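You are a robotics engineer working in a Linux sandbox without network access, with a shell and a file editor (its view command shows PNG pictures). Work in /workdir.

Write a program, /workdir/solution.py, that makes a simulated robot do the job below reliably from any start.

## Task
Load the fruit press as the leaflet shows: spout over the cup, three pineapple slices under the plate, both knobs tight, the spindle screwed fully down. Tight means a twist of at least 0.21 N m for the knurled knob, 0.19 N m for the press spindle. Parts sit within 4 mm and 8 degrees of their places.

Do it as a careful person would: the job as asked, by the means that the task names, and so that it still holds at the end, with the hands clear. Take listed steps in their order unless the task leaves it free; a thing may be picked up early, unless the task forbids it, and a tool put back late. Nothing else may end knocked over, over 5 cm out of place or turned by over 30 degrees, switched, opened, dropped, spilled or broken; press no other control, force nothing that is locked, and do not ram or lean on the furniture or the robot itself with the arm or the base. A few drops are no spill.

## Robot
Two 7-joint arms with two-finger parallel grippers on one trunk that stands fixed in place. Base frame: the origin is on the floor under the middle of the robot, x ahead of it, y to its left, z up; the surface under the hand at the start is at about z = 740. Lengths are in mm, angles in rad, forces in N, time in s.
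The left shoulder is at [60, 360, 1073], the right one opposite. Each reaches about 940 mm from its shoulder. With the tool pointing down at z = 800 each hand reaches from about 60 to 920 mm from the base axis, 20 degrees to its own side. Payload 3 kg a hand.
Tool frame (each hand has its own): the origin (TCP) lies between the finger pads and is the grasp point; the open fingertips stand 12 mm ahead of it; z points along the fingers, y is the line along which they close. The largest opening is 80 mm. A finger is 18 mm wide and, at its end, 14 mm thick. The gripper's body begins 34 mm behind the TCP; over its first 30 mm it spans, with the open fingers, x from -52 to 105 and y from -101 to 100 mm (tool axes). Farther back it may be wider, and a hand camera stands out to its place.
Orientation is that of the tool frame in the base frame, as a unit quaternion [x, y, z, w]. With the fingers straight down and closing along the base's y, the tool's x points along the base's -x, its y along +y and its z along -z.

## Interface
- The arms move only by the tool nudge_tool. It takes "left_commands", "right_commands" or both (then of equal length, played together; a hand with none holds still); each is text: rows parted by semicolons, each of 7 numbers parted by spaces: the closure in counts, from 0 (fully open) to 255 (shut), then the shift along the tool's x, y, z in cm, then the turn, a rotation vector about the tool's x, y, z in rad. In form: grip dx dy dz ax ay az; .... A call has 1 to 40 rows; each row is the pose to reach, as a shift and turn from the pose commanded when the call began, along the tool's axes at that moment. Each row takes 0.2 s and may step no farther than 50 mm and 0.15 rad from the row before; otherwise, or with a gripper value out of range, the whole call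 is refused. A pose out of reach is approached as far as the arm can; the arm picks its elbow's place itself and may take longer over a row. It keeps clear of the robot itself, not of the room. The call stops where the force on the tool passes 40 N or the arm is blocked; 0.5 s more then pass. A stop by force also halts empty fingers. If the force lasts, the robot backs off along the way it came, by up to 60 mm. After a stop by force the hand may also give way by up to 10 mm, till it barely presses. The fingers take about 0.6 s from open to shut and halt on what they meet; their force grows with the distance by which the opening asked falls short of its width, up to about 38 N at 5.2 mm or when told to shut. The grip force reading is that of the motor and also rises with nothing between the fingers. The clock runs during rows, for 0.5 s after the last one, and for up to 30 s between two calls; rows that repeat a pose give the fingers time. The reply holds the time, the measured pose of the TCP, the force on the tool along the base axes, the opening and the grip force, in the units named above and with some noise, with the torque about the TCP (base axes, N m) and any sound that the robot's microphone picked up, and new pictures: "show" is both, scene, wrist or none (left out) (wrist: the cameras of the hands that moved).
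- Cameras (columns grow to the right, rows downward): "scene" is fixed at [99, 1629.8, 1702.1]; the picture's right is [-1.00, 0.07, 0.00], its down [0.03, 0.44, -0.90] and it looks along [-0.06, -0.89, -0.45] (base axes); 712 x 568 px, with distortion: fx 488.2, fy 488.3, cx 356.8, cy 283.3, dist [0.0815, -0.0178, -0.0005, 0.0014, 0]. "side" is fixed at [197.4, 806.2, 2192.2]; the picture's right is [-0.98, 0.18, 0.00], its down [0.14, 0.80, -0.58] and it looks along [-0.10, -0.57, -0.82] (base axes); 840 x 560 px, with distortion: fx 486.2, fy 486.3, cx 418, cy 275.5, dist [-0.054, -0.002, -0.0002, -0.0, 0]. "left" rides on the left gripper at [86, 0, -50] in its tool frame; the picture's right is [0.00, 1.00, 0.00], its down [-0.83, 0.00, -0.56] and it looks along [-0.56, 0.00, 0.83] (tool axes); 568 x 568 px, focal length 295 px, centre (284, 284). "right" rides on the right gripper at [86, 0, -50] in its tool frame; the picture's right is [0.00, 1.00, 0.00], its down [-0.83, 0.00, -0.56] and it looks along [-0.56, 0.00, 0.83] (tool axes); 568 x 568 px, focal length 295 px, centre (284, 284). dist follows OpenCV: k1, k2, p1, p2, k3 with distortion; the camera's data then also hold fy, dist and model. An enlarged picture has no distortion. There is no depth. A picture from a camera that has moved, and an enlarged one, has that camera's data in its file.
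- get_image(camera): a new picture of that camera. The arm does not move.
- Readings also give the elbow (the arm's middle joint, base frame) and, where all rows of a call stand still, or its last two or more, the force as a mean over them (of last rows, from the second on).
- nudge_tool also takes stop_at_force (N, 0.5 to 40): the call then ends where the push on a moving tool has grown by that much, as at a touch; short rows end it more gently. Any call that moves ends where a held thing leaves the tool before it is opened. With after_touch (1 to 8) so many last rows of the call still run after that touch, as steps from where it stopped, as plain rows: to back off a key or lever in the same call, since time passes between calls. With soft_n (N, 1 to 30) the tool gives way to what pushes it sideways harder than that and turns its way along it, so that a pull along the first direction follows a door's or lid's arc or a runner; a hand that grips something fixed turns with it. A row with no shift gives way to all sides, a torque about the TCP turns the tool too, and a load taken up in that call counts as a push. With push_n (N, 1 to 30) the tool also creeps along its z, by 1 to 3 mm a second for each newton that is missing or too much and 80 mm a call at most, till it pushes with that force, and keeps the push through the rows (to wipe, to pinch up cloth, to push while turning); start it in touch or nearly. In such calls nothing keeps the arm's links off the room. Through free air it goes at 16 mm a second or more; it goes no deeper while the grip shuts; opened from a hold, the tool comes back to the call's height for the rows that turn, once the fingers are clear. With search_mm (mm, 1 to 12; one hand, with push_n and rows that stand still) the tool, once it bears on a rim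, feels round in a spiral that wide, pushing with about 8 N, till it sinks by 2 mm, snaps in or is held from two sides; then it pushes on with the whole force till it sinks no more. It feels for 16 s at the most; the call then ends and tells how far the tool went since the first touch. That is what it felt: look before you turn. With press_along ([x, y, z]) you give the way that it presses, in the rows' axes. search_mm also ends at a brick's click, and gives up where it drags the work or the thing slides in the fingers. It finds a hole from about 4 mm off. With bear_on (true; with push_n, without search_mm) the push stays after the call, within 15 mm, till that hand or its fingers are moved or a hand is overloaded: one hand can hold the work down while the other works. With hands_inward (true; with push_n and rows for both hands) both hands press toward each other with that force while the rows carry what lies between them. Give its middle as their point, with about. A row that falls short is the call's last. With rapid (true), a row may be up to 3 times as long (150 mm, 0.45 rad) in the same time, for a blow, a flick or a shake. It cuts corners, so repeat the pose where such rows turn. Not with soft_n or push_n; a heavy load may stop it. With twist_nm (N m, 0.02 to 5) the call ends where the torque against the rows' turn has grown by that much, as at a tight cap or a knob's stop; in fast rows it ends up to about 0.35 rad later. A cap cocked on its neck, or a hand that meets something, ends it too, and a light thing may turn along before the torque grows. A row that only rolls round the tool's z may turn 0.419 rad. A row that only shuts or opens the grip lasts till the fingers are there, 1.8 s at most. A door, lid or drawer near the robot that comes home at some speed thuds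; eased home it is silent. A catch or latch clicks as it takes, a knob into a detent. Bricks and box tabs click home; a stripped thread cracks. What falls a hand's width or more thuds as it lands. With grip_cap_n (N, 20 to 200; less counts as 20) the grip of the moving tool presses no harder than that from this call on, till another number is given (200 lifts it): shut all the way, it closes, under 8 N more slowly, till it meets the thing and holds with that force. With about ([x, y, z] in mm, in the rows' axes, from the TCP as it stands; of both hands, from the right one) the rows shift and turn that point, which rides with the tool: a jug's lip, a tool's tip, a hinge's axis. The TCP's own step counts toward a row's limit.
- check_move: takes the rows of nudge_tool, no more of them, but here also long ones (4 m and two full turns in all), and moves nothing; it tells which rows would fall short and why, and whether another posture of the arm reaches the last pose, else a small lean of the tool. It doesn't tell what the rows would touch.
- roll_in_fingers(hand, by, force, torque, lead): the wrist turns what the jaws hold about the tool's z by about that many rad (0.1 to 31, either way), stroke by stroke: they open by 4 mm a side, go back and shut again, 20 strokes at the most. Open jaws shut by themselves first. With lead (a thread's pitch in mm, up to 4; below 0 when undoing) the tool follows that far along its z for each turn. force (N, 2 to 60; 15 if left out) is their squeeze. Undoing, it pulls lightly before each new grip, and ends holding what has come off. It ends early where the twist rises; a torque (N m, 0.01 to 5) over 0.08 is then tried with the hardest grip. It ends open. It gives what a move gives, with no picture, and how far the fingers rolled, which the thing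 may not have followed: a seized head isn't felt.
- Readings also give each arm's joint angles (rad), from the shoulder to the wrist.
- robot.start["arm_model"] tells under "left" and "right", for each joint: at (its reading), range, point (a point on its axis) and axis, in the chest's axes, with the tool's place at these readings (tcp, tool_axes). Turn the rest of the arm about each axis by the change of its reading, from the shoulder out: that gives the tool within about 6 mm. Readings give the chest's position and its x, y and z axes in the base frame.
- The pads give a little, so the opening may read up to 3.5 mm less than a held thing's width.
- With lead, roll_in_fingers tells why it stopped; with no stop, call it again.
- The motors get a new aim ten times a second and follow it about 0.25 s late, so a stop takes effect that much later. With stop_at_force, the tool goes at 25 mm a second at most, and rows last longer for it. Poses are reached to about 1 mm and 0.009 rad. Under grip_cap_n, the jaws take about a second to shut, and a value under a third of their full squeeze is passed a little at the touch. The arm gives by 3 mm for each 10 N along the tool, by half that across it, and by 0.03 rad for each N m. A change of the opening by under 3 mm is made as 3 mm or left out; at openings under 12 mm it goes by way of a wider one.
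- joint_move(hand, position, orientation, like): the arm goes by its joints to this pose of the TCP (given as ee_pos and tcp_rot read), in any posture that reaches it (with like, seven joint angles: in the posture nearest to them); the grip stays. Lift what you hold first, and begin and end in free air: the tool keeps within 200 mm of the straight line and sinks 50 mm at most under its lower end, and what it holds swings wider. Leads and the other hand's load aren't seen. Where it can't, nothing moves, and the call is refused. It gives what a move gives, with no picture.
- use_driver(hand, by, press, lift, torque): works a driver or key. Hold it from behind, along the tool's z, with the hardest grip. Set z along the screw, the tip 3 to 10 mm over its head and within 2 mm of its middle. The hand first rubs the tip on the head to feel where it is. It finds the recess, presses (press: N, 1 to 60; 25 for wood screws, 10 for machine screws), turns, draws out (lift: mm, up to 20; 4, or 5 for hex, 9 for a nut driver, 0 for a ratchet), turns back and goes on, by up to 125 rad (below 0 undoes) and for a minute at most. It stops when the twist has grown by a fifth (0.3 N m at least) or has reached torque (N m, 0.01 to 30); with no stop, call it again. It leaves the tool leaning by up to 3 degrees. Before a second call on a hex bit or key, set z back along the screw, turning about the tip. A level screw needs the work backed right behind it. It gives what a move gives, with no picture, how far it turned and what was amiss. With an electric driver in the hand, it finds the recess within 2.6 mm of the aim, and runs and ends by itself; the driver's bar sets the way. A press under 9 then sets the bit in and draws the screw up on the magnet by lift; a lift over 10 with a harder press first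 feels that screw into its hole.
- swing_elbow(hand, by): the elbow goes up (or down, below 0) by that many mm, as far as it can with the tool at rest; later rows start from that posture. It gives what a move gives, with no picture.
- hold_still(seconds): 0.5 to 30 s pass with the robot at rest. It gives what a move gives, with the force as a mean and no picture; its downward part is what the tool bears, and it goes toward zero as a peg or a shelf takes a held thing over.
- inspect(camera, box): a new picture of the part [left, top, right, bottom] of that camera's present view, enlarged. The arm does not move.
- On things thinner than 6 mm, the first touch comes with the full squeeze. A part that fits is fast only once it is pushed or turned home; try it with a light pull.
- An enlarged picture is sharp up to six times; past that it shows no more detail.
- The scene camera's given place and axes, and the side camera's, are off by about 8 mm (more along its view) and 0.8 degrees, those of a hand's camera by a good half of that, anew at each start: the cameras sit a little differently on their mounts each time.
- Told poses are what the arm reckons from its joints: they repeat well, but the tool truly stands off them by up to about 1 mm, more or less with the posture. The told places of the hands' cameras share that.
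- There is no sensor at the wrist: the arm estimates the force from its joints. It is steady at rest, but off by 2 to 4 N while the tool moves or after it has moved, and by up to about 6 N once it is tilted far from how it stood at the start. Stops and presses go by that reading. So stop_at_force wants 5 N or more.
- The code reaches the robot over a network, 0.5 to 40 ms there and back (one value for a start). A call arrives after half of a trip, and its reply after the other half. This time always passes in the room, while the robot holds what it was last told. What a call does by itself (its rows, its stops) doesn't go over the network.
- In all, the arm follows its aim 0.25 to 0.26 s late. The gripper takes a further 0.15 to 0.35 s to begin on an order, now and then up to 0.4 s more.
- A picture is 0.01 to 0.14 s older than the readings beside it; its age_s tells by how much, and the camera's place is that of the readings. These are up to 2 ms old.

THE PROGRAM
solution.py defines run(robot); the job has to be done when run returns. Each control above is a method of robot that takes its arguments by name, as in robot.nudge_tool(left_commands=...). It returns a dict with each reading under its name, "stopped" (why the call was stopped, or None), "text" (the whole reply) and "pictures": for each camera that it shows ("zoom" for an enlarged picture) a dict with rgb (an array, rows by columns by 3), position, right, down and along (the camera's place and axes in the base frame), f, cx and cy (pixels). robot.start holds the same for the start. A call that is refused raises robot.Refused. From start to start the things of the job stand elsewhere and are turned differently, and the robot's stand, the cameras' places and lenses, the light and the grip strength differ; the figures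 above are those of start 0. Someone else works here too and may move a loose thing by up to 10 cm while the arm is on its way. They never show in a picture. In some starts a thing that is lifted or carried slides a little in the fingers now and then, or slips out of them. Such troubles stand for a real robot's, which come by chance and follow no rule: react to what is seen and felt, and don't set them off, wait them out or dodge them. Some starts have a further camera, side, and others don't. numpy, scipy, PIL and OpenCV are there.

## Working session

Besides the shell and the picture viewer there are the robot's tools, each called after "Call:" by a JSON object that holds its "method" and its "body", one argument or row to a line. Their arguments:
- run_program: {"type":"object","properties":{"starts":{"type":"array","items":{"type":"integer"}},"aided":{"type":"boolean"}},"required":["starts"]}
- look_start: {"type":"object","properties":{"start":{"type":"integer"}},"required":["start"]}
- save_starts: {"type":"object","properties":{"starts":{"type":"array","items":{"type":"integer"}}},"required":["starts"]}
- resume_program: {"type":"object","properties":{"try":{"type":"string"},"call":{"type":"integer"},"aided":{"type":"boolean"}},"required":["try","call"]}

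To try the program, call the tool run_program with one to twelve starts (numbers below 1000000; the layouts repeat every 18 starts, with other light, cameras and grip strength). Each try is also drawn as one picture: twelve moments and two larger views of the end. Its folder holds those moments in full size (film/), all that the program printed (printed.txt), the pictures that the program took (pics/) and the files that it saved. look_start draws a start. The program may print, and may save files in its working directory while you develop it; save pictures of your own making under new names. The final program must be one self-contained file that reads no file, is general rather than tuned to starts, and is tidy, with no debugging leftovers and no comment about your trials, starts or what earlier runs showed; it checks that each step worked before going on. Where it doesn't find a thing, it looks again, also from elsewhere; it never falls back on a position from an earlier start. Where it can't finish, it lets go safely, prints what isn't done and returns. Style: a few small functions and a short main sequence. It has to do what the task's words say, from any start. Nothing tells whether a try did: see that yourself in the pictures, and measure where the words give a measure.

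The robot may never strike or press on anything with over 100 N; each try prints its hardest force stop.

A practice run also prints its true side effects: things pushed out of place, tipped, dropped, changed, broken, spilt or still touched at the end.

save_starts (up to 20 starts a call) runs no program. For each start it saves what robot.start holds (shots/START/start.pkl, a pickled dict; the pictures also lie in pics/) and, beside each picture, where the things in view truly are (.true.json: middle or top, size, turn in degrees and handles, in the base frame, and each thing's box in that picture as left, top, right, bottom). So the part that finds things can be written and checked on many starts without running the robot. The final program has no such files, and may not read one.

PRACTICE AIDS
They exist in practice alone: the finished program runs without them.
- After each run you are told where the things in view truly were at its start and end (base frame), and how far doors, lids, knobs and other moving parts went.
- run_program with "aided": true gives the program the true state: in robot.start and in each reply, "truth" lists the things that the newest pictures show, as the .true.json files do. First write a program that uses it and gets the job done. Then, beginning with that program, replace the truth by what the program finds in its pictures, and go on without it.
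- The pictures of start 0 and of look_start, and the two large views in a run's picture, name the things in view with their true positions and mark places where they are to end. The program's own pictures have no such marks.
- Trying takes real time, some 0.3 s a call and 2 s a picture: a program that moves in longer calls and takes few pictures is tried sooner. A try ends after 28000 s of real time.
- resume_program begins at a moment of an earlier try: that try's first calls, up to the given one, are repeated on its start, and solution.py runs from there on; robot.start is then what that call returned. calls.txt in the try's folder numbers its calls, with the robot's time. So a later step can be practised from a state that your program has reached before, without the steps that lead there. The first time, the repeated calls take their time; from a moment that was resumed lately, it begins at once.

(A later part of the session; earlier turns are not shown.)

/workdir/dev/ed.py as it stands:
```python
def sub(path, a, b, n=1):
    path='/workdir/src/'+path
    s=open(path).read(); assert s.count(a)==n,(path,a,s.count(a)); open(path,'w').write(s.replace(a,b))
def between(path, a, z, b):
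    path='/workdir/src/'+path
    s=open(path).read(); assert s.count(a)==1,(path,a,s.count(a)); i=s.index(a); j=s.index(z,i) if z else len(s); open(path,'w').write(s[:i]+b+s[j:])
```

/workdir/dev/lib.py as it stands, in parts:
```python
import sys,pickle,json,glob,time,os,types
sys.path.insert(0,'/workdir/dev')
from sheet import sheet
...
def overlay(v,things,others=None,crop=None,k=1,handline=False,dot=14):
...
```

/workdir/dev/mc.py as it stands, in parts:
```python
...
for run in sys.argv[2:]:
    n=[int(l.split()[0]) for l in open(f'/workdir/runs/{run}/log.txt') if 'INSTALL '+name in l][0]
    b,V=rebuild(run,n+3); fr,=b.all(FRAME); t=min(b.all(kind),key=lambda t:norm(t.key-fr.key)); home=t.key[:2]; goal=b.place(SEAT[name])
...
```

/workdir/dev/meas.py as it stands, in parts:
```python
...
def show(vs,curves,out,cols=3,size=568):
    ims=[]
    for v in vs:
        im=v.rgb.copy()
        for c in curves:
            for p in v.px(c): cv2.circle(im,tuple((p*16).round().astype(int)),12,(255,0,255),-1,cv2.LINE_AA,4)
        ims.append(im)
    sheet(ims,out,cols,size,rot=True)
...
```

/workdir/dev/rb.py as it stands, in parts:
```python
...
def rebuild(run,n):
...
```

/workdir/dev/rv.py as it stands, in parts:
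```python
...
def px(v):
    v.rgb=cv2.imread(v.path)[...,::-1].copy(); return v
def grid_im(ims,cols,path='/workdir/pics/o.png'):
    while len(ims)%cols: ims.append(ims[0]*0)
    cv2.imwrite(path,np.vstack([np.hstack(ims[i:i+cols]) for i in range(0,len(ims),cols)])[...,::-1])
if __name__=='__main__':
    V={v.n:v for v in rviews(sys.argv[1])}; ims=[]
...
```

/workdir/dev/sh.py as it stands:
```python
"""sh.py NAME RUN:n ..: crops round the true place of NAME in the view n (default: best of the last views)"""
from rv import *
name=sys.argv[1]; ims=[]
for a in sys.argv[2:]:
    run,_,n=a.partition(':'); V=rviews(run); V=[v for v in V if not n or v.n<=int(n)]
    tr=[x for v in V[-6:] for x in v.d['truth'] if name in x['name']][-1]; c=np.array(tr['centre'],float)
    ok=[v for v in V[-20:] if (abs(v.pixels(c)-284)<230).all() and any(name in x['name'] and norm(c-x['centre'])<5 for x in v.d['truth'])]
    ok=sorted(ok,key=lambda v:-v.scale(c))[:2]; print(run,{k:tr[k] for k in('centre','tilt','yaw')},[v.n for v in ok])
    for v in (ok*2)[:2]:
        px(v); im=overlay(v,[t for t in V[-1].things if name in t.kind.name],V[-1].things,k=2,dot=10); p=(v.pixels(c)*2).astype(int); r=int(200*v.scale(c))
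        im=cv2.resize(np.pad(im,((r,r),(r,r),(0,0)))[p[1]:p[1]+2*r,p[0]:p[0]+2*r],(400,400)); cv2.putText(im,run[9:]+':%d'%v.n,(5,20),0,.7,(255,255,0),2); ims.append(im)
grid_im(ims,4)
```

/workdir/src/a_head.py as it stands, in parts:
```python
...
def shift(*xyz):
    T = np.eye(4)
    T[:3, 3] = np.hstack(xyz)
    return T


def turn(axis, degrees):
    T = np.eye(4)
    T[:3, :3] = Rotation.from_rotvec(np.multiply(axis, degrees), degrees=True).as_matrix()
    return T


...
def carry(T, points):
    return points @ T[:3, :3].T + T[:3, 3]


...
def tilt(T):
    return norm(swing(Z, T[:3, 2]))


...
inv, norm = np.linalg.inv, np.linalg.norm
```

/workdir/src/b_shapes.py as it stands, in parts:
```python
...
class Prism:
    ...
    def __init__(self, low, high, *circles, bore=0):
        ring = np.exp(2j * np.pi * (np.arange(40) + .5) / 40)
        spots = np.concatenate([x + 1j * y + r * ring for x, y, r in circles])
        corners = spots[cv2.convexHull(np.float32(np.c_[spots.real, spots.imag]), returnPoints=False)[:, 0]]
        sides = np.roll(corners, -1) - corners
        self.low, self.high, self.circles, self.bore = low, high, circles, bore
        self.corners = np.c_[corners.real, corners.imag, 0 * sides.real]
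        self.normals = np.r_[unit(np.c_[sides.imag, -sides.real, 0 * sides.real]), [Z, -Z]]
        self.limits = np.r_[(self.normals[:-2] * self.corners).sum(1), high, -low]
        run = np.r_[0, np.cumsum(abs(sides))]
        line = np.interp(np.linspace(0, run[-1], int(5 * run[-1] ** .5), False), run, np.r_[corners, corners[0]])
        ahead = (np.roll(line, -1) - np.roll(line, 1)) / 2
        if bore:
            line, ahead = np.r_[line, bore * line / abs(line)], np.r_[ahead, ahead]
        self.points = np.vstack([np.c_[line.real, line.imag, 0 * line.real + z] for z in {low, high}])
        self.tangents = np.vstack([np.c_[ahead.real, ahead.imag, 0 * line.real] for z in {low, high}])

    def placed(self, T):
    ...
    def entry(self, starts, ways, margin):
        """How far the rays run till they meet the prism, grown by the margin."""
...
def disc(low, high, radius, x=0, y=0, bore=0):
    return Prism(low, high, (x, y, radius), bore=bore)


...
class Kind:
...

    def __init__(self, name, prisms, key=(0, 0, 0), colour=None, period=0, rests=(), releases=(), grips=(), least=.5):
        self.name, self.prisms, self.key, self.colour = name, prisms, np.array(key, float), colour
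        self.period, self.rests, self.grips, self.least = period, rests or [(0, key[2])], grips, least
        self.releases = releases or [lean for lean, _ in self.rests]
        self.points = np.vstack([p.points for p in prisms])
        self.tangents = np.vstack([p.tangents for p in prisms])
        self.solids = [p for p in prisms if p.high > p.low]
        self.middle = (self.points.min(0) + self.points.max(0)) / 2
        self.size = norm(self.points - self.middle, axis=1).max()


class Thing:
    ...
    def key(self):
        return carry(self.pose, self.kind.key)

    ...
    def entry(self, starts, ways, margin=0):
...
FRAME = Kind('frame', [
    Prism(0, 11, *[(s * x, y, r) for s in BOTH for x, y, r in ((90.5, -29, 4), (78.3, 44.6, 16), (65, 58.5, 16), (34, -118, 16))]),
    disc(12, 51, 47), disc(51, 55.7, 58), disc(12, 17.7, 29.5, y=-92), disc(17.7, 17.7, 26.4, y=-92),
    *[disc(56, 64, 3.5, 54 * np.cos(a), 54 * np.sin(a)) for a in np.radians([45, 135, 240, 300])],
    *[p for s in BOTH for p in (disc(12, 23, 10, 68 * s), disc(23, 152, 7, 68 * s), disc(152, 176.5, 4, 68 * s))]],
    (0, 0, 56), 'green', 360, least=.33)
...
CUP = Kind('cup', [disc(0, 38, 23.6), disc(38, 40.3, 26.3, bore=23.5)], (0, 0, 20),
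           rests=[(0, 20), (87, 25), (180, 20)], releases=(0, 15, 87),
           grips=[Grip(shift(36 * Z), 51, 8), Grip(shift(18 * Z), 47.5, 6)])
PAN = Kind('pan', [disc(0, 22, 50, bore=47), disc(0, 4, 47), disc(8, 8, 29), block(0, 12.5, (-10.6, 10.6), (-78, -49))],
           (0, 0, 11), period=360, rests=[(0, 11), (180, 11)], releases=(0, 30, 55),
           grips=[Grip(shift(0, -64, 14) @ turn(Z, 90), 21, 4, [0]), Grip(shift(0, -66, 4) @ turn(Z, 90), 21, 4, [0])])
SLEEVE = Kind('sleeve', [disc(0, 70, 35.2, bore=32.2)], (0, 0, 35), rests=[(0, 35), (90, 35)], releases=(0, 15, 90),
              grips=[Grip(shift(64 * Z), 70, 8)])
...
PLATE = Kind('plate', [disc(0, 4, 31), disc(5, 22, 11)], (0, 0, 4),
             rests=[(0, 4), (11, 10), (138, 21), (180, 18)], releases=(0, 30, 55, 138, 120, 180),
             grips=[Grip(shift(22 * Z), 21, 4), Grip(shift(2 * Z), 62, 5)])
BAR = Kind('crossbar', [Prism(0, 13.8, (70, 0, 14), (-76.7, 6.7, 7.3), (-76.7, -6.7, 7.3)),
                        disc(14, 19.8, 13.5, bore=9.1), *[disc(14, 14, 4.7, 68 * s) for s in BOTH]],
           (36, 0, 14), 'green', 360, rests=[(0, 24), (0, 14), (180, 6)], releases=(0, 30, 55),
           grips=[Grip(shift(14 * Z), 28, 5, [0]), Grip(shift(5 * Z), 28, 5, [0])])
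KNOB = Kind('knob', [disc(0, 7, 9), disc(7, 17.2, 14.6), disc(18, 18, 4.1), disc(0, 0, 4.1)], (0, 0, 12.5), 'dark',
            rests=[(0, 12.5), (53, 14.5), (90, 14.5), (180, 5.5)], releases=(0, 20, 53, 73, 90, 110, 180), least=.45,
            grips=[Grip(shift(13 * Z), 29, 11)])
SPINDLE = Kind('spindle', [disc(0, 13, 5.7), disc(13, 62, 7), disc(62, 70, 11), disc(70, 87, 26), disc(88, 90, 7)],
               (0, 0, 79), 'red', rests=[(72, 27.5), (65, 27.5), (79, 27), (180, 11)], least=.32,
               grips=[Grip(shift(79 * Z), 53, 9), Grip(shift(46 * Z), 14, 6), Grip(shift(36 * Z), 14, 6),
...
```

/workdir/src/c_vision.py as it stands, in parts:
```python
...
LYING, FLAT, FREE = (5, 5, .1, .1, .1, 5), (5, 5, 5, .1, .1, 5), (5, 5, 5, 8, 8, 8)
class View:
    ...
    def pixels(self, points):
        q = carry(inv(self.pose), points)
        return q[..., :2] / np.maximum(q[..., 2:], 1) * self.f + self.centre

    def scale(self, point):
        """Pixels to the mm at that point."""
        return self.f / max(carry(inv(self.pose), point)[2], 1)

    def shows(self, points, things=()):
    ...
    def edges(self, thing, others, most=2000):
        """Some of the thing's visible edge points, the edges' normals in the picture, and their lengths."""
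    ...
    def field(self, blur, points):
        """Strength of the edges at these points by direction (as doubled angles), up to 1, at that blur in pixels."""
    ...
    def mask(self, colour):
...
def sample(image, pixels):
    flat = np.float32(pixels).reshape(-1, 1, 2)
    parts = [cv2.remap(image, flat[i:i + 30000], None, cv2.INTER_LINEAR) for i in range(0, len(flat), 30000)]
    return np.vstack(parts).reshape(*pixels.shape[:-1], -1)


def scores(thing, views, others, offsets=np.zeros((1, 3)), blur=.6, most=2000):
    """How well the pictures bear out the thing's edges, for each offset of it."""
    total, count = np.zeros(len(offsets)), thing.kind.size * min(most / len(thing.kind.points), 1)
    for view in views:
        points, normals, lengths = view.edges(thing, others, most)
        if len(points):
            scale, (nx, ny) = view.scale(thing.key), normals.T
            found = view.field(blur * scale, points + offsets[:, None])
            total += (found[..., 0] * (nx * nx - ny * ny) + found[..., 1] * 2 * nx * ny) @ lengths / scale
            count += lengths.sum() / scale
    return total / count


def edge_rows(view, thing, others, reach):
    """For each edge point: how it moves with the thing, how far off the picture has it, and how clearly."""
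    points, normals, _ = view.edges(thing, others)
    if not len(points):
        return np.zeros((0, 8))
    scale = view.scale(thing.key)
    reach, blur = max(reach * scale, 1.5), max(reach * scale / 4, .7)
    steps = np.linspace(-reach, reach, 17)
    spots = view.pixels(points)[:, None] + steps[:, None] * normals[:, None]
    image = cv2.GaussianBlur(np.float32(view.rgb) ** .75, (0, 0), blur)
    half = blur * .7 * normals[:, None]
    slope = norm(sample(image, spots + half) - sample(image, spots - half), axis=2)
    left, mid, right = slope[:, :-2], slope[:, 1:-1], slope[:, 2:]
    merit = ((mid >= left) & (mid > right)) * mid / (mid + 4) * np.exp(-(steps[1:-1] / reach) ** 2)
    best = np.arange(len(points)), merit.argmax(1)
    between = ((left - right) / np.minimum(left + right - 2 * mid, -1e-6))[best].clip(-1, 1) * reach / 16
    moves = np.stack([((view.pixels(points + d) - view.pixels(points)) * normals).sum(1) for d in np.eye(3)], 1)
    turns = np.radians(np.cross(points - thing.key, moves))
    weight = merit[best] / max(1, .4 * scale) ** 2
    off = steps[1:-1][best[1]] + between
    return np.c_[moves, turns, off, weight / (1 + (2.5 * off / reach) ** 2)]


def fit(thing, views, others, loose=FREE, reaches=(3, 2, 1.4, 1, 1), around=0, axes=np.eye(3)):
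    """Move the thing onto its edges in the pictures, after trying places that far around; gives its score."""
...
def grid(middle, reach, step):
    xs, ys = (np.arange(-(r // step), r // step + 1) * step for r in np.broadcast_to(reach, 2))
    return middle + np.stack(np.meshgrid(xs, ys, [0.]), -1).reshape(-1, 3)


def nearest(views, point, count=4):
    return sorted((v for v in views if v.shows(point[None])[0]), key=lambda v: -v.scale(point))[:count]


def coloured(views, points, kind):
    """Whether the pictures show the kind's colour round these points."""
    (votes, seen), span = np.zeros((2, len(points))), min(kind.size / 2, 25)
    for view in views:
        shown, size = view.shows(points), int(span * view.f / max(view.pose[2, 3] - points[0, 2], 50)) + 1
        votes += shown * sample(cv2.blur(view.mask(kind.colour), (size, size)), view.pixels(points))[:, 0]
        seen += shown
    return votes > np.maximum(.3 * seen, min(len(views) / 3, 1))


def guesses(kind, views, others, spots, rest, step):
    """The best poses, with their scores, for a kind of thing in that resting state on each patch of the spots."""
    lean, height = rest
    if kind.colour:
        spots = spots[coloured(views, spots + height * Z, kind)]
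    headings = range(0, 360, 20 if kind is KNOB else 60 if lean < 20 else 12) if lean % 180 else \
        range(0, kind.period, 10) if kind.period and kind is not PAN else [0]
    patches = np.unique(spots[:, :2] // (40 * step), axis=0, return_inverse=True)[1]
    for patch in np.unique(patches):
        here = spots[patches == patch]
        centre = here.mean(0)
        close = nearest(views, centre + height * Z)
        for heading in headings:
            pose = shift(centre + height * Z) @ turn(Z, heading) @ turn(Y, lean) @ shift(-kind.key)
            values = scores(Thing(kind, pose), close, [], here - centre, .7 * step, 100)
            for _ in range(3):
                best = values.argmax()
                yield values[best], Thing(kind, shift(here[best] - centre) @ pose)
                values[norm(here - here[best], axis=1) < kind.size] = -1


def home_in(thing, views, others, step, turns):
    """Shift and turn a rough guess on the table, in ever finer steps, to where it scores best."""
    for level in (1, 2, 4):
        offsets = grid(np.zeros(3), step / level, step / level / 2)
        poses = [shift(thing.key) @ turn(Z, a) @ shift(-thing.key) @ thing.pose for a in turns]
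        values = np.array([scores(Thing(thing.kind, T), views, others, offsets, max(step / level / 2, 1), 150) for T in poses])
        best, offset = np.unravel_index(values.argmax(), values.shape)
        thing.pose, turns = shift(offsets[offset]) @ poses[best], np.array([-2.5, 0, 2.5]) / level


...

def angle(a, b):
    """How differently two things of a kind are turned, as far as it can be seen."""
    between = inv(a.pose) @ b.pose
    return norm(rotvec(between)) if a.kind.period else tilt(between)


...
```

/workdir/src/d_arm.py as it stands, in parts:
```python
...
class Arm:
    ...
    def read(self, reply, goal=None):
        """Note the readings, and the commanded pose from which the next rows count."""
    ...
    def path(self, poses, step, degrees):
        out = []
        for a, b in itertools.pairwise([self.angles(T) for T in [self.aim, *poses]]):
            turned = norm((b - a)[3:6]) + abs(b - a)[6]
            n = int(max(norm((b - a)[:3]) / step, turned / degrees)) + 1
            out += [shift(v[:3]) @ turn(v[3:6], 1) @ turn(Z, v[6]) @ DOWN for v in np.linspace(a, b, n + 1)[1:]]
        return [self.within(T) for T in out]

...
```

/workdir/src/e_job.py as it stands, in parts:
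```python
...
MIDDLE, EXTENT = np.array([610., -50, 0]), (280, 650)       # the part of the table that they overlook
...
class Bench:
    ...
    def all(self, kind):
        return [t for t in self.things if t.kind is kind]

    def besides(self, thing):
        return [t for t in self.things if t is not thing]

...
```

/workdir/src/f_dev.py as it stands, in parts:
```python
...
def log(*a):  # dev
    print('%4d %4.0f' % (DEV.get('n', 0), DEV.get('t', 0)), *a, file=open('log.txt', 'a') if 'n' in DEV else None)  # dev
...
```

View /workdir/pics/o.png

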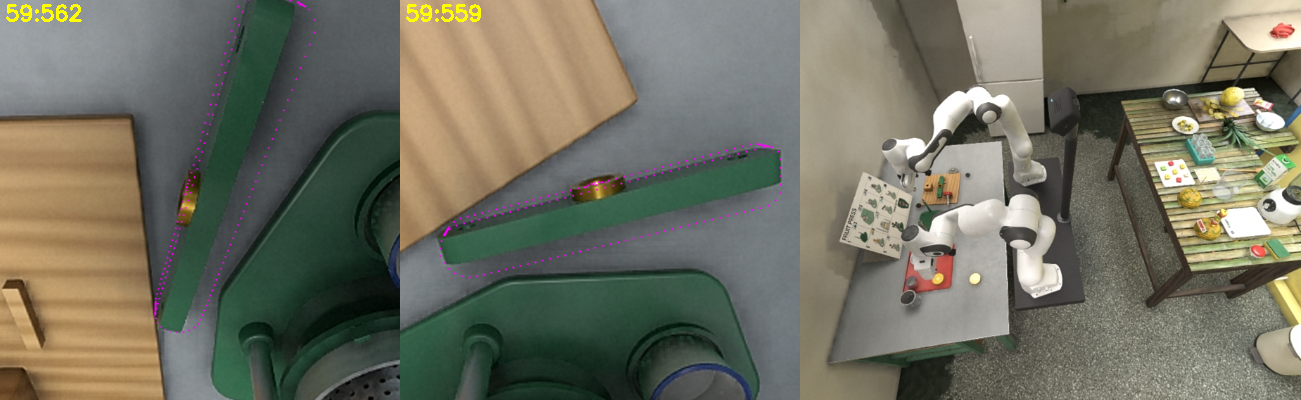

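```bash
cd /workdir; cp -r src dev/src_024; cat > /tmp/e3.py <<'E'
import sys; sys.path.insert(0,'/workdir/dev')
from ed import *
between('c_vision.py','def coloured(','def angle(','''def coloured(views, points, kind):
    """Whether the pictures show the kind's colour round these points."""
    votes, seen = np.zeros((2, len(points)))
    for view in views:
        if kind not in view.cache:
            size = int(min(kind.size / 2, 25) * view.f / max(view.pose[2, 3] - points[:, 2].min(), 50)) + 1
            view.cache[kind] = cv2.blur(view.mask(kind.colour), (size, size))
        shown = view.shows(points)
        votes += shown * sample(view.cache[kind], view.pixels(points))[:, 0]
        seen += shown
    return votes > np.maximum(.3 * seen, min(len(views) / 3, 1))


def attitudes(kind, leans):
    """Poses, with the key point at the origin, that cover all the ways in which a thing may lie at these tilts."""
    for lean, spin in itertools.product(leans, (0, 90) if kind is BAR else [0]):
        spread = 1.2 * kind.period if kind.period and kind is not PAN else 360 * np.sin(np.radians(lean))
        for heading in np.linspace(0, kind.period or 360, max(round(spread / (20 if kind is KNOB else 12)), 1), False):
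            if lean % 180 or not spin:
                yield turn(Z, heading) @ turn(Y, lean) @ turn(Z, spin) @ shift(-kind.key)


def guesses(kind, views, others, spots, step, leans):
    """The best poses, with their scores, on each patch of a grid of spots; the thing rests on what is under it."""
    table, columns, pad = spots[0, 2], (spots[:, 1] == spots[0, 1]).sum(), int(2 * kind.size / step) + 1
    ground = np.maximum(1001 - entry(others, spots + 1000 * Z, -Z, -1), 0).reshape(-1, columns)
    ground, rows = np.pad(np.float32(ground), pad), len(ground)
    highest = 22 + 180 * np.isfinite(entry([t for t in others if t.kind is FRAME], spots, Z))
    patches, close = np.unique(spots[:, :2] // (40 * step), axis=0, return_inverse=True)[1], {}
    for pose in attitudes(kind, leans):
        points = carry(pose, kind.points)
        cells = np.int32(np.round(points[:, :2] / step)) + pad
        heights = functools.reduce(np.maximum, (ground[j:j + rows, i:i + columns] - np.float32(z)
                                                for (i, j), z in zip(cells, points[:, 2]))).ravel()
        keys, likely = spots + np.outer(heights, Z), heights + points[:, 2].min() < highest
        if kind.colour:
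            likely &= coloured(views, keys, kind)
        for patch in np.unique(patches[likely]):
            here = keys[likely & (patches == patch)]
            centre = np.median(here, 0)
            values = scores(Thing(kind, shift(centre) @ pose), nearest(views, centre), [], here - centre, .7 * step, 100)
            for _ in range(3):
                best = values.argmax()
                yield values[best], Thing(kind, shift(here[best]) @ pose)
                values[norm(here - here[best], axis=1) < kind.size] = -1


def home_in(thing, views, others, step, turns, axis=Z):
    """Shift and turn a rough guess, in ever finer steps, to where it scores best."""
    for level in (1, 2, 4):
        offsets = grid(np.zeros(3), step / level, step / level / 2)
        poses = [shift(thing.key) @ turn(axis, a) @ shift(-thing.key) @ thing.pose for a in turns]
        values = np.array([scores(Thing(thing.kind, T), views, others, offsets, max(step / level / 2, 1), 150) for T in poses])
        best, offset = np.unravel_index(values.argmax(), values.shape)
        thing.pose, turns = shift(offsets[offset]) @ poses[best], np.array([-2.5, 0, 2.5]) / level


def search(kind, views, others, middle, reach, leans, count=1, tries=7):
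    """The best matches for a kind of thing that lies at one of these tilts, within reach of a place on the table."""
    step = np.clip(kind.size / 12, 2.5, 9)
    found = guesses(kind, views, others, grid(middle, reach, step), step, leans)
    found, tried = [thing for _, thing in sorted(found, key=lambda f: -f[0])], []
    while found and len(tried) < tries + 3 * (count - 1):
        thing = found[0]
        found = [t for t in found if norm(t.key - thing.key) > kind.size / 2 or angle(t, thing) > 30]
        close = nearest(views, thing.key, 5)
        home_in(thing, close, others, step, (-5, 0, 5))
        fit(thing, close, others, FREE, (4, 3, 2, 2, 1.5, 1))
        if kind is PAN:
            home_in(thing, close, others, step, range(0, 360, 10), thing.pose[:3, 2])
            fit(thing, close, others)
        tried.append(thing)
        if kind is BAR:
            tried.append(Thing(kind, thing.pose @ turn(Z, 180)))
            fit(tried[-1], close, others)
    return tried


''')
import re
p='/workdir/src/b_shapes.py'; s=open(p).read()
s=s.replace("rests=[(0, 20), (87, 25), (180, 20)]","rests=(0, 87, 180)").replace("rests=[(0, 11), (180, 11)]","rests=(0, 180)").replace("rests=[(0, 35), (90, 35)]","rests=(0, 90)")
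s=s.replace("rests=[(0, 4), (11, 10), (138, 21), (180, 18)]","rests=(0, 11, 138, 180)").replace("rests=[(0, 24), (0, 14), (180, 6)]","rests=(0, 90, 180)").replace("rests=[(0, 12.5), (53, 14.5), (90, 14.5), (180, 5.5)]","rests=(0, 53, 90, 180)").replace("rests=[(72, 27.5), (65, 27.5), (79, 27), (180, 11)]","rests=(72, 65, 79, 180)")
s=s.replace("rests=(), releases","rests=(0,), releases").replace("rests or [(0, key[2])]","rests").replace("releases or [lean for lean, _ in self.rests]","releases or rests")
open(p,'w').write(s)
E
python3 /tmp/e3.py; cd dev; cat > t23.py <<'E'
from rb import *
import re
def cases():
    for run in sorted(glob.glob('/workdir/runs/024_*')):
        for l in open(run+'/log.txt'):
            if 'DROP' in l: yield os.path.basename(run),int(l.split()[0]),l.split()[3]
def evid(t,views,others,base):
    tot=cnt=tot2=cnt2=0
    for v in nearest(views,t.key,5):
        P,N,L=v.edges(t,others)
        if not len(P): continue
        sc=v.scale(t.key); f=v.field(.6*sc,P); nx,ny=N.T; s=f[:,0]*(nx*nx-ny*ny)+f[:,1]*2*nx*ny; L=L/sc
        if 'known' not in v.cache:
            v.cache['known']=[np.vstack(a) for a in zip(*[(v.pixels(p),n,l[:,None]) for p,n,l in (v.edges(o,[q for q in others if q is not o]) for o in others)])]
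        Q,M,K=v.cache['known']; d=v.pixels(P)[:,None]-Q
        taken=((abs((d*M).sum(2))<1.5*sc)&(norm(d,axis=2)<1.5*sc+K.T*.6)&(abs(N@M.T)>.9)).any(1)
        tot+=s@L; cnt+=L.sum(); tot2+=(s*L)[~taken].sum(); cnt2+=L[~taken].sum()
    return cnt,tot2/max(cnt2,1),cnt2,tot2-base*cnt2
if __name__=='__main__':
  for run,n,name in cases():
    if name not in sys.argv[1:]: continue
    b,V=rebuild(run,n+8); kind=KINDS[name]; vs=[px(v) for v in V if v.n>n][:2]
    t=max(b.all(kind),key=lambda t:t.key[2]); tr=min([x for v in V if n<v.n<n+200 for x in v.d['truth'] if name in x['name']],key=lambda x:0)
    others=b.besides(t); t0=time.time()
    R=search(kind,vs,others,t.key*[1,1,0]+b.table*Z,120,range(0,181,15),tries=12)
    print(run,name,[v.n for v in vs],'truth',tr['centre'],tr['tilt'],'%.0fs'%(time.time()-t0))
    E=[(evid(r,vs,others,.3),i,r) for i,r in enumerate(R)]
    for e,i,r in sorted(E,key=lambda e:-e[0][3])[:3]: print('   #%d'%i,carry(r.pose,kind.middle)-tr['centre'],'t%.0f s%.2f'%(tilt(r.pose),r.score),'len %.0f s2 %.2f len2 %.0f ev %.0f'%e)
E
(OMP_NUM_THREADS=1 timeout 570 python3 t23.py pan crossbar > o1.txt 2>&1 & OMP_NUM_THREADS=1 timeout 570 python3 t23.py cup plate knob > o2.txt 2>&1; wait); cat o1.txt o2.txt
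```

```text
024_start57 pan [236, 239] truth [658.0, 36.0, 781.0] 64 7s
   #10 [-0.3 -2.7  9.5] t119 s0.61 len 2367 s2 0.63 len2 2297 ev 749
   #4 [144.   74.5  -0. ] t122 s0.47 len 1918 s2 0.48 len2 1854 ev 338
   #2 [136.4 -79.9  12.7] t121 s0.41 len 1871 s2 0.41 len2 1750 ev 195
024_start58 pan [179, 182] truth [600.0, -18.0, 840.0] 64 8s
   #10 [ 9.1 -7.3 -6.7] t118 s0.61 len 2114 s2 0.62 len2 1907 ev 602
   #0 [130.1 -77.6 -54.5] t117 s0.49 len 1774 s2 0.51 len2 1730 ev 355
   #7 [ 125.9 -127.5  -52.4] t119 s0.49 len 2014 s2 0.49 len2 1822 ev 341
024_start59 crossbar [489, 492] truth [534.0, -321.0, 754.0] 90 7s
   #4 [-4.5 -4.2  4.8] t124 s0.52 len 1222 s2 0.55 len2 1197 ev 296
   #1 [1.7 3.3 0.3] t166 s0.52 len 1184 s2 0.55 len2 1162 ev 295
   #0 [1.4 2.8 1.8] t166 s0.52 len 1094 s2 0.56 len2 1075 ev 275
024_start60 pan [184, 187] truth [788.0, 54.0, 763.0] 14 8s
   #3 [ -6.2 -24.2   2.6] t177 s0.59 len 2037 s2 0.60 len2 1890 ev 573
   #10 [ -7.4 -10.5  14.7] t2 s0.53 len 2401 s2 0.54 len2 2207 ev 525
   #11 [-12.7  -7.5   5.9] t15 s0.49 len 2012 s2 0.50 len2 1970 ev 395
024_start61 pan [255, 258] truth [630.0, -184.0, 840.0] 64 7s
   #3 [158.  123.  -53.8] t117 s0.47 len 1451 s2 0.49 len2 1364 ev 258
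   #8 [164.2 111.4 -48.1] t60 s0.44 len 1638 s2 0.43 len2 1426 ev 187
   #4 [ 94.2 322.9 -38.9] t119 s0.43 len 2375 s2 0.37 len2 1841 ev 137
024_start63 pan [197, 200] truth [628.0, -16.0, 761.0] 3 8s
   #4 [0.  1.4 1.1] t167 s0.72 len 2707 s2 0.74 len2 2668 ev 1166
   #3 [-0.8  0.1  3.8] t11 s0.69 len 2699 s2 0.71 len2 2678 ev 1103
   #11 [-2.9 -1.4  8.5] t27 s0.65 len 2896 s2 0.67 len2 2852 ev 1046
024_start64 pan [192, 195] truth [642.0, -96.0, 818.0] 10 7s
   #7 [22.1 17.1 -3.3] t10 s0.77 len 2590 s2 0.79 len2 2533 ev 1248
   #0 [ 0.9  0.9 -1.7] t178 s0.70 len 2972 s2 0.72 len2 2844 ev 1203
   #3 [ 0.1 -0.   4. ] t14 s0.72 len 2864 s2 0.73 len2 2750 ev 1189
024_start57 cup [89, 92] truth [601.0, 250.0, 769.0] 86 11s
   #0 [-2.8 -2.2  6.3] t75 s0.79 len 782 s2 0.82 len2 782 ev 407
   #8 [ -23.5 -117.1   16.5] t151 s0.66 len 1048 s2 0.61 len2 706 ev 219
   #3 [-0.1 -2.7  7.5] t104 s0.64 len 499 s2 0.69 len2 499 ev 193
024_start58 cup [85, 88] truth [542.0, -6.0, 776.0] 11 13s
   #0 [-2.1  0.1  1.5] t15 s0.94 len 1774 s2 0.96 len2 1738 ev 1144
   #2 [-4.7 -3.3  6.3] t40 s0.78 len 1512 s2 0.80 len2 1479 ev 734
   #4 [ 2.1 -5.5  6.2] t41 s0.77 len 1501 s2 0.79 len2 1469 ev 713
024_start59 cup [88, 91] truth [396.0, -274.0, 765.0] 86 12s
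   #0 [148.2  79.8  16.8] t150 s0.67 len 997 s2 0.62 len2 508 ev 164
   #8 [200.8 108.4  47.1] t104 s0.38 len 939 s2 0.40 len2 816 ev 79
   #3 [194.8 135.6  15.3] t104 s0.46 len 979 s2 0.38 len2 798 ev 67
024_start60 cup [84, 87] truth [714.0, 274.0, 764.0] 0 11s
   #0 [-0.8 -0.4  0.6] t1 s0.94 len 1482 s2 0.96 len2 1469 ev 973
   #2 [-0.5 -8.8  9.7] t42 s0.79 len 1533 s2 0.81 len2 1440 ev 730
   #3 [ 4.5 -5.4 10.9] t43 s0.76 len 1558 s2 0.77 len2 1498 ev 709
024_start61 cup [121, 125] truth [798.0, -58.0, 764.0] 87 12s
   #0 [-1.8  2.1 10.3] t120 s0.67 len 1204 s2 0.69 len2 1200 ev 464
   #3 [0.8 1.2 1. ] t88 s0.61 len 965 s2 0.63 len2 965 ev 320
   #10 [2.8 0.3 6.7] t32 s0.48 len 1581 s2 0.49 len2 1581 ev 302
024_start62 plate [381, 384] truth [412.0, -321.0, 755.0] 139 4s
   #0 [203.1 -62.5  22.8] t107 s0.47 len 687 s2 0.48 len2 661 ev 118
   #3 [202.8 -62.6  29.2] t75 s0.47 len 628 s2 0.48 len2 572 ev 100
   #1 [214.7 -46.1  19.7] t121 s0.42 len 625 s2 0.44 len2 625 ev 89
024_start62 knob [579, 582] truth [270.0, 69.0, 749.0] 0 4s
   #1 [275.4   4.7   3.6] t59 s0.49 len 415 s2 0.52 len2 405 ev 88
   #11 [ 238.4 -211.5    6.9] t103 s0.61 len 160 s2 0.67 len2 157 ev 58
   #9 [360.3   3.9   5.1] t59 s0.44 len 362 s2 0.45 len2 338 ev 52
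024_start63 cup [92, 95] truth [632.0, 128.0, 764.0] 0 9s
   #0 [-0.7 -0.2  0.2] t1 s0.91 len 1499 s2 0.92 len2 1437 ev 897
   #4 [ 1.7 -7.9  8.3] t44 s0.74 len 1524 s2 0.75 len2 1475 ev 665
   #7 [-1.7 -8.3  7.7] t40 s0.72 len 1501 s2 0.74 len2 1403 ev 613
024_start64 cup [88, 91] truth [661.0, 215.0, 764.0] 0 10s
   #0 [ 3.5 -1.2  1.2] t16 s0.91 len 1686 s2 0.93 len2 1683 ev 1054
   #1 [ 0.4 -6.2  5.5] t27 s0.84 len 1609 s2 0.86 len2 1606 ev 904
   #3 [ 6.9 -3.5  7.7] t44 s0.80 len 1544 s2 0.82 len2 1502 ev 781
```

```bash
cd /workdir; cat > /tmp/e4.py <<'E'
import sys; sys.path.insert(0,'/workdir/dev')
from ed import *
between('c_vision.py','def search(','def angle(','''def evidence(thing, views, others):
    """The thing's score beyond chance, weighed by how much of it the pictures show."""
    length = sum(view.edges(thing, others)[2].sum() / view.scale(thing.key) for view in views)
    return (thing.score - .6 * thing.kind.least) * length ** .5


def refine(thing, views, others, step):
    """Fit a guess and the twins that look much like it; gives the best of them."""
    kind, middle = thing.kind, shift(thing.kind.middle)
    flips = {BAR: [turn(Z, 180), *[turn(X, 90 * n) @ turn(Z, a) for n in (1, 2, 3) for a in (0, 180)]]}.get(kind, [turn(X, 180)])
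    twins = [Thing(kind, thing.pose @ middle @ T @ inv(middle)) for T in [np.eye(4), *flips * bool(kind.grips)]]
    for twin in twins:
        fit(twin, views, others, FREE, (4, 3, 2, 2, 1.5, 1))
        if kind is PAN:
            home_in(twin, views, others, step, range(0, 360, 10), twin.pose[:3, 2])
        for _ in range(2):
            fit(twin, views, others)
    return max(twins, key=lambda t: t.score)


def search(kind, views, others, middle, reach, leans, count=1):
    """The best matches for a kind of thing that lies at one of these tilts, within reach of a place on the table."""
    step = np.clip(kind.size / 12, 2.5, 9)
    merit = lambda t: -evidence(t, nearest(views, t.key, 5), others)
    found = guesses(kind, views, others, grid(middle, reach, step), step, leans)
    found, tried, chosen = [thing for _, thing in sorted(found, key=lambda f: -f[0])], [], []
    while found and len(tried) < 3 * (1 + count + len(leans)):
        thing = found[0]
        found = [t for t in found if norm(t.key - thing.key) > kind.size / 2 or angle(t, thing) > 30]
        home_in(thing, nearest(views, thing.key, 5), others, step, (-5, 0, 5))
        fit(thing, nearest(views, thing.key, 5), others, FREE, (4, 3, 2, 2, 1.5, 1))
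        tried.append(thing)
    tried = [refine(t, nearest(views, t.key, 5), others, step) for t in sorted(tried, key=merit)[:len(tried) // 4 + count]]
    for thing in sorted(tried, key=merit):
        if all(norm(thing.key - t.key) > kind.size for t in chosen + others if t.kind is kind):
            chosen.append(thing)
    return chosen[:count]


''')
E
python3 /tmp/e4.py; cd dev; cat > t23.py <<'E'
from rb import *
def cases(pat='024_*'):
    for run in sorted(glob.glob('/workdir/runs/'+pat)):
        for l in open(run+'/log.txt'):
            if 'DROP' in l: yield os.path.basename(run),int(l.split()[0]),l.split()[3]
if __name__=='__main__':
  for run,n,name in cases():
    if name not in sys.argv[1:]: continue
    b,V=rebuild(run,n+8); kind=KINDS[name]; vs=[px(v) for v in V if v.n>n][:2]
    t=max(b.all(kind),key=lambda t:t.key[2]); tr=min([x for v in V if n<v.n<n+200 for x in v.d['truth'] if name in x['name']],key=lambda x:0)
    others=b.besides(t); t0=time.time()
    R=search(kind,vs,others,t.key*[1,1,0]+b.table*Z,150,range(0,181,15),2)
    print(run[9:],name,'truth',tr['centre'],tr['tilt'],'%.0fs'%(time.time()-t0),*['| %s t%.0f s%.2f ev %.0f'%((carry(r.pose,kind.middle)-tr['centre']).round(),tilt(r.pose),r.score,evidence(r,vs,others)) for r in R],flush=True)
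E
(OMP_NUM_THREADS=1 timeout 570 python3 t23.py pan crossbar plate > o1.txt 2>&1 & OMP_NUM_THREADS=1 timeout 570 python3 t23.py cup knob > o2.txt 2>&1; wait); cat o1.txt o2.txt
```

```text
57 pan truth [658.0, 36.0, 781.0] 64 20s | [ 0. -3.  9.] t119 s0.61 ev 15 | [ -22. -148.   28.] t136 s0.56 ev 11
58 pan truth [600.0, -18.0, 840.0] 64 23s | [ 9. -5. -7.] t116 s0.69 ev 18 | [ 16.  63. -54.] t105 s0.55 ev 10
59 crossbar truth [534.0, -321.0, 754.0] 90 39s | [ 0. -0.  1.] t93 s0.72 ev 17 | [-37.  18.   5.] t121 s0.49 ev 6
60 pan truth [788.0, 54.0, 763.0] 14 24s | [ -0. -25.   3.] t165 s0.74 ev 21 | [-101. -152.   25.] t118 s0.58 ev 13
61 pan truth [630.0, -184.0, 840.0] 64 24s | [ 32.  97. -44.] t56 s0.61 ev 12 | [156. 191. -55.] t73 s0.52 ev 9
62 plate truth [412.0, -321.0, 755.0] 139 17s | [-2.  1. -6.] t137 s0.75 ev 8 | [ 87. -47.  23.] t86 s0.52 ev 5
63 pan truth [628.0, -16.0, 761.0] 3 24s | [-0.  0.  0.] t3 s0.76 ev 24
64 pan truth [642.0, -96.0, 818.0] 10 27s | [0. 0. 1.] t11 s0.80 ev 27
57 cup truth [601.0, 250.0, 769.0] 86 22s | [103. -87.  15.] t5 s0.66 ev 14 | [-2. -3.  9.] t76 s0.79 ev 15
58 cup truth [542.0, -6.0, 776.0] 11 28s | [-1. -1.  2.] t16 s0.94 ev 27 | [ -6. 121.  17.] t74 s0.74 ev 12
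59 cup truth [396.0, -274.0, 765.0] 86 30s | [ 83. 288.   6.] t107 s0.71 ev 11 | [147.  79.  13.] t148 s0.68 ev 11
60 cup truth [714.0, 274.0, 764.0] 0 25s | [-1. -0.  1.] t1 s0.94 ev 25 | [-13. -96.   4.] t46 s0.65 ev 12
61 cup truth [798.0, -58.0, 764.0] 87 28s | [   0. -140.   33.] t124 s0.70 ev 15 | [-4.  2. 14.] t120 s0.67 ev 13
62 knob truth [270.0, 69.0, 749.0] 0 14s | [ 360. -120.  164.] t174 s0.54 ev 6 | [275.   6.   1.] t60 s0.50 ev 5
63 cup truth [632.0, 128.0, 764.0] 0 25s | [-1. -0.  0.] t1 s0.91 ev 23 | [-50. 130.   8.] t103 s0.83 ev 13
64 cup truth [661.0, 215.0, 764.0] 0 27s | [ 3. -2. -0.] t15 s0.91 ev 25 | [ -19. -134.    8.] t48 s0.74 ev 16
```

```bash
cd /workdir
python3 - <<'E'
import sys; sys.path.insert(0,'/workdir/dev')
from ed import *
sub('c_vision.py',".get(kind, [turn(X, 180)])",".get(kind, [turn(Y, 180)])")
E
cd dev; (OMP_NUM_THREADS=1 timeout 570 python3 t23.py pan > o1.txt 2>&1 & OMP_NUM_THREADS=1 timeout 570 python3 sh.py cup 024_start61:125 024_start57:92 > o2.txt 2>&1; wait); cat o1.txt o2.txt
```

```text
57 pan truth [658.0, 36.0, 781.0] 64 31s | [17. 11. -2.] t116 s0.66 ev 17 | [ -22. -148.   28.] t136 s0.56 ev 11
58 pan truth [600.0, -18.0, 840.0] 64 34s | [10. -5. -7.] t116 s0.69 ev 18 | [ 16.  63. -54.] t105 s0.55 ev 10
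60 pan truth [788.0, 54.0, 763.0] 14 35s | [-7. -8.  3.] t165 s0.75 ev 21 | [-101. -152.   25.] t118 s0.58 ev 13
61 pan truth [630.0, -184.0, 840.0] 64 32s | [ 32.  97. -44.] t56 s0.61 ev 12 | [-15. 376. -76.] t145 s0.56 ev 10
63 pan truth [628.0, -16.0, 761.0] 3 35s | [-0.  0.  0.] t3 s0.76 ev 24
64 pan truth [642.0, -96.0, 818.0] 10 37s | [0. 0. 1.] t11 s0.80 ev 27
024_start61 {'centre': [798.0, -58.0, 764.0], 'tilt': 87, 'yaw': 91.0} [121, 125]
024_start57 {'centre': [601.0, 250.0, 769.0], 'tilt': 86, 'yaw': 134.0} [92]
```

```bash
cd /workdir/dev; cat > t24.py <<'E'
from t23 import *
ims=[]
for run,n,name in cases():
    if name!='pan' or run[-2:] not in('57','60'): continue
    b,V=rebuild(run,n+8); kind=KINDS[name]; vs=[px(v) for v in V if v.n>n][:2]
    t=max(b.all(kind),key=lambda t:t.key[2]); tr=[x for v in V if n<v.n<n+200 for x in v.d['truth'] if name in x['name']][0]
    others=b.besides(t); c=np.array(tr['centre'])
    r,=search(kind,vs,others,c*[1,1,0]+b.table*Z,100,range(0,181,15),1)
    m=shift(kind.middle); f=Thing(kind,r.pose@m@turn(Y,180)@inv(m)); s0=scores(f,vs,others)[0]
    for _ in range(3): fit(f,vs,others)
    print(run,r.score,tilt(r.pose),s0,f.score,tilt(f.pose))
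    for T in r,f:
        for v in vs:
            im=overlay(v,[T],others,k=3,dot=12); p=(v.pixels(c)*3).astype(int); q=int(240*v.scale(c))
            ims.append(cv2.resize(np.pad(im,((q,q),(q,q),(0,0)))[p[1]:p[1]+2*q,p[0]:p[0]+2*q],(420,420)))
grid_im(ims,4)
E
OMP_NUM_THREADS=1 python3 t24.py
```

```text
024_start57 0.6636458175283823 116.27546141139825 0.6318809998556674 0.6323711028049849 64.10026693862098
024_start60 0.745772873558662 14.790137066293884 0.753090854911164 0.7617332762617313 165.47461799269507
```

View /workdir/pics/o.png

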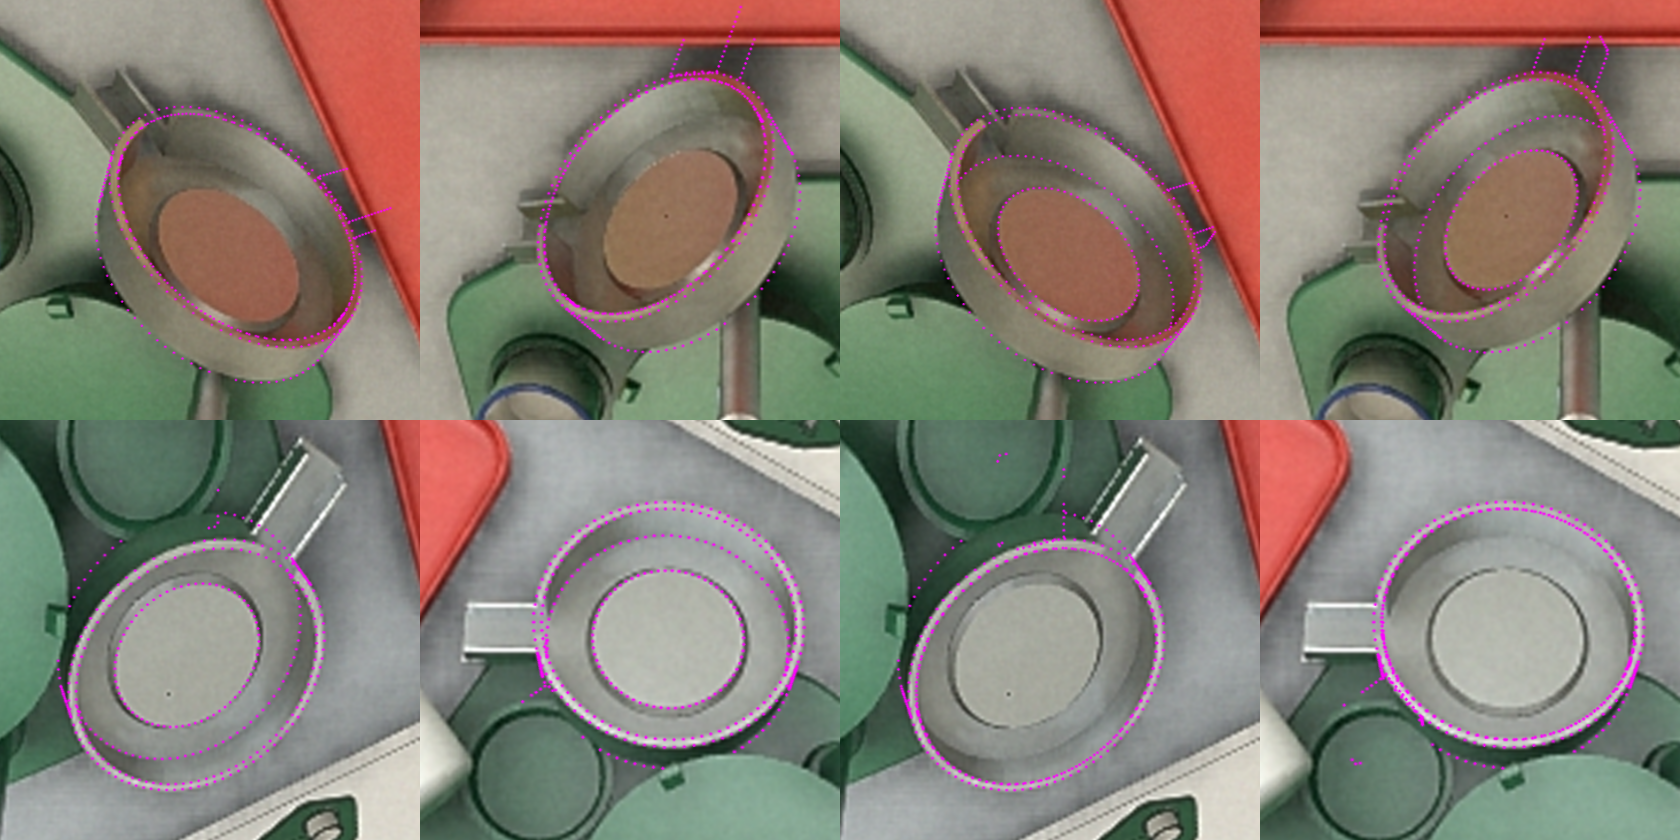

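```bash
cd /workdir; cat > /tmp/e5.py <<'E'
import sys; sys.path.insert(0,'/workdir/dev')
from ed import *
between('c_vision.py','def scores(','def edge_rows(','''def support(thing, views, others, offsets=np.zeros((1, 3)), blur=.6, most=2000):
    """The length of the thing's edges that the pictures bear out, for each offset of it, and the length in view."""
    borne, length = np.zeros(len(offsets)), thing.kind.size * min(most / len(thing.kind.points), 1)
    for view in views:
        points, normals, lengths = view.edges(thing, others, most)
        if len(points):
            scale, (nx, ny) = view.scale(thing.key), normals.T
            found = view.field(blur * scale, points + offsets[:, None])
            borne += (found[..., 0] * (nx * nx - ny * ny) + found[..., 1] * 2 * nx * ny) @ lengths / scale
            length += lengths.sum() / scale
    return borne, length


def scores(*arguments):
    return np.divide(*support(*arguments))


def evidence(thing, views, others, blur=.6):
    """A score beyond chance that also counts how much of the thing is in view."""
    (borne,), length = support(thing, views, others, blur=blur)
    return (borne - .7 * thing.kind.least * length) / length ** .25


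''')
between('c_vision.py','def evidence(thing, views, others):','def angle(','''def refine(thing, views, others):
    """Fit a guess and the twins that look much like it; gives the best of them."""
    kind, middle = thing.kind, shift(thing.kind.middle)
    flips = [turn(X, a) @ turn(Z, b) for a in range(0, 360, 90) for b in (0, 180)] if kind is BAR else \\
        [np.eye(4), turn(Y, 180)][:1 + bool(kind.grips)]
    twins = [Thing(kind, thing.pose @ middle @ T @ inv(middle)) for T in flips]
    for twin, reaches in itertools.product(twins, [(4, 3, 2, 2, 1.5), (3, 2, 1.4), (2, 1.4, 1, 1)]):
        fit(twin, views, others, FREE, reaches)
    best = max(twins, key=lambda t: evidence(t, views, others))
    if kind is PAN:
        spins = [Thing(PAN, best.pose @ turn(Z, a)) for a in range(0, 360, 3)]
        best = max(spins, key=lambda t: evidence(t, views, others, 1.2))
        fit(best, views, others)
    return best


def search(kind, views, others, middle, reach, leans, count=1):
    """The best matches for a kind of thing that lies at one of these tilts, within reach of a place on the table."""
    step = np.clip(kind.size / 12, 2.5, 9)
    close = lambda t: nearest(views, t.key, 5)
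    ranked = lambda things: sorted(things, key=lambda t: -evidence(t, close(t), others))
    found = guesses(kind, views, others, grid(middle, reach, step), step, leans)
    found, tried, chosen = [thing for _, thing in sorted(found, key=lambda f: -f[0])], [], []
    while found and len(tried) < 3 * (1 + count + len(leans)):
        thing = found[0]
        found = [t for t in found if norm(t.key - thing.key) > kind.size / 2 or angle(t, thing) > 30]
        home_in(thing, close(thing), others, step, (-5, 0, 5))
        fit(thing, close(thing), others, FREE, (4, 3, 2, 2, 1.5, 1))
        tried.append(thing)
    for thing in ranked([refine(t, close(t), others) for t in ranked(tried)[:len(tried) // 5 + count]]):
        if all(norm(thing.key - t.key) > kind.size for t in chosen + others if t.kind is kind):
            chosen.append(thing)
    return chosen[:count]


''')
sub('c_vision.py','def home_in(thing, views, others, step, turns, axis=Z):','def home_in(thing, views, others, step, turns):')
sub('c_vision.py','turn(axis, a) @ shift(-thing.key)','turn(Z, a) @ shift(-thing.key)')
sub('b_shapes.py','''        if bore:
            line, ahead = np.r_[line, bore * line / abs(line)], np.r_[ahead, ahead]
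        self.points = np.vstack([np.c_[line.real, line.imag, 0 * line.real + z] for z in {low, high}])
        self.tangents = np.vstack([np.c_[ahead.real, ahead.imag, 0 * line.real] for z in {low, high}])
''','''        rings = [(line, z) for z in {low, high}] + ([(bore * line / abs(line), high)] if bore else [])
        self.points = np.vstack([np.c_[ring.real, ring.imag, 0 * ring.real + z] for ring, z in rings])
        self.tangents = np.tile(np.c_[ahead.real, ahead.imag, 0 * line.real], (len(rings), 1))
''')
sub('b_shapes.py','[disc(0, 70, 35.2, bore=32.2)]','[disc(0, 70, 35.2, bore=32.2), disc(0, 0, 32.2)]')
E
python3 /tmp/e5.py; cd dev; (OMP_NUM_THREADS=1 timeout 570 python3 t23.py pan crossbar plate > o1.txt 2>&1 & OMP_NUM_THREADS=1 timeout 570 python3 t23.py cup knob > o2.txt 2>&1; wait); cat o1.txt o2.txt
```

```text
57 pan truth [658.0, 36.0, 781.0] 64 34s | [ 0. -0.  3.] t62 s0.61 ev 87 | [ -27. -150.   26.] t136 s0.50 ev 35
58 pan truth [600.0, -18.0, 840.0] 64 38s | [ 0. -0.  0.] t64 s0.62 ev 87 | [ 45.  64. -51.] t104 s0.48 ev 29
59 crossbar truth [534.0, -321.0, 754.0] 90 32s | [ 7.  4. 13.] t85 s0.69 ev 89 | [-15.  26.   2.] t85 s0.46 ev 24
60 pan truth [788.0, 54.0, 763.0] 14 28s | [-0. -0.  1.] t15 s0.75 ev 138 | [-119. -157.   21.] t121 s0.56 ev 52
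61 pan truth [630.0, -184.0, 840.0] 64 26s | [ 46.  90. -44.] t56 s0.50 ev 35 | [-27. 372. -75.] t147 s0.48 ev 28
62 plate truth [412.0, -321.0, 755.0] 139 14s | [-2.  1. -6.] t137 s0.75 ev 32 | [213. -45.  24.] t123 s0.47 ev 17
63 pan truth [628.0, -16.0, 761.0] 3 27s | [-0.  1.  0.] t2 s0.77 ev 157
64 pan truth [642.0, -96.0, 818.0] 10 29s | [0. 0. 1.] t11 s0.80 ev 177
57 cup truth [601.0, 250.0, 769.0] 86 35s | [106. -86.  12.] t13 s0.64 ev 65 | [-2. -3.  9.] t76 s0.77 ev 45
58 cup truth [542.0, -6.0, 776.0] 11 40s | [-1. -1.  1.] t16 s0.93 ev 137 | [ 13. 111.  16.] t38 s0.64 ev 47
59 cup truth [396.0, -274.0, 765.0] 86 30s | [146.  70.   2.] t25 s0.57 ev 49 | [-0.  5.  3.] t77 s0.63 ev 49
60 cup truth [714.0, 274.0, 764.0] 0 25s | [-1. -0.  0.] t1 s0.94 ev 121 | [-14. -99.   1.] t46 s0.63 ev 51
61 cup truth [798.0, -58.0, 764.0] 87 28s | [-4.  2. 14.] t120 s0.65 ev 57 | [   6. -142.   26.] t124 s0.60 ev 51
62 knob truth [270.0, 69.0, 749.0] 0 14s | [ 360. -120.  164.] t176 s0.55 ev 24 | [275.   6.   1.] t60 s0.49 ev 18
63 cup truth [632.0, 128.0, 764.0] 0 26s | [-1. -0.  0.] t1 s0.90 ev 115 | [ 24. -58.  13.] t27 s0.58 ev 51
64 cup truth [661.0, 215.0, 764.0] 0 25s | [-0. -3.  0.] t12 s0.90 ev 123 | [ -18. -129.   14.] t47 s0.71 ev 72
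```

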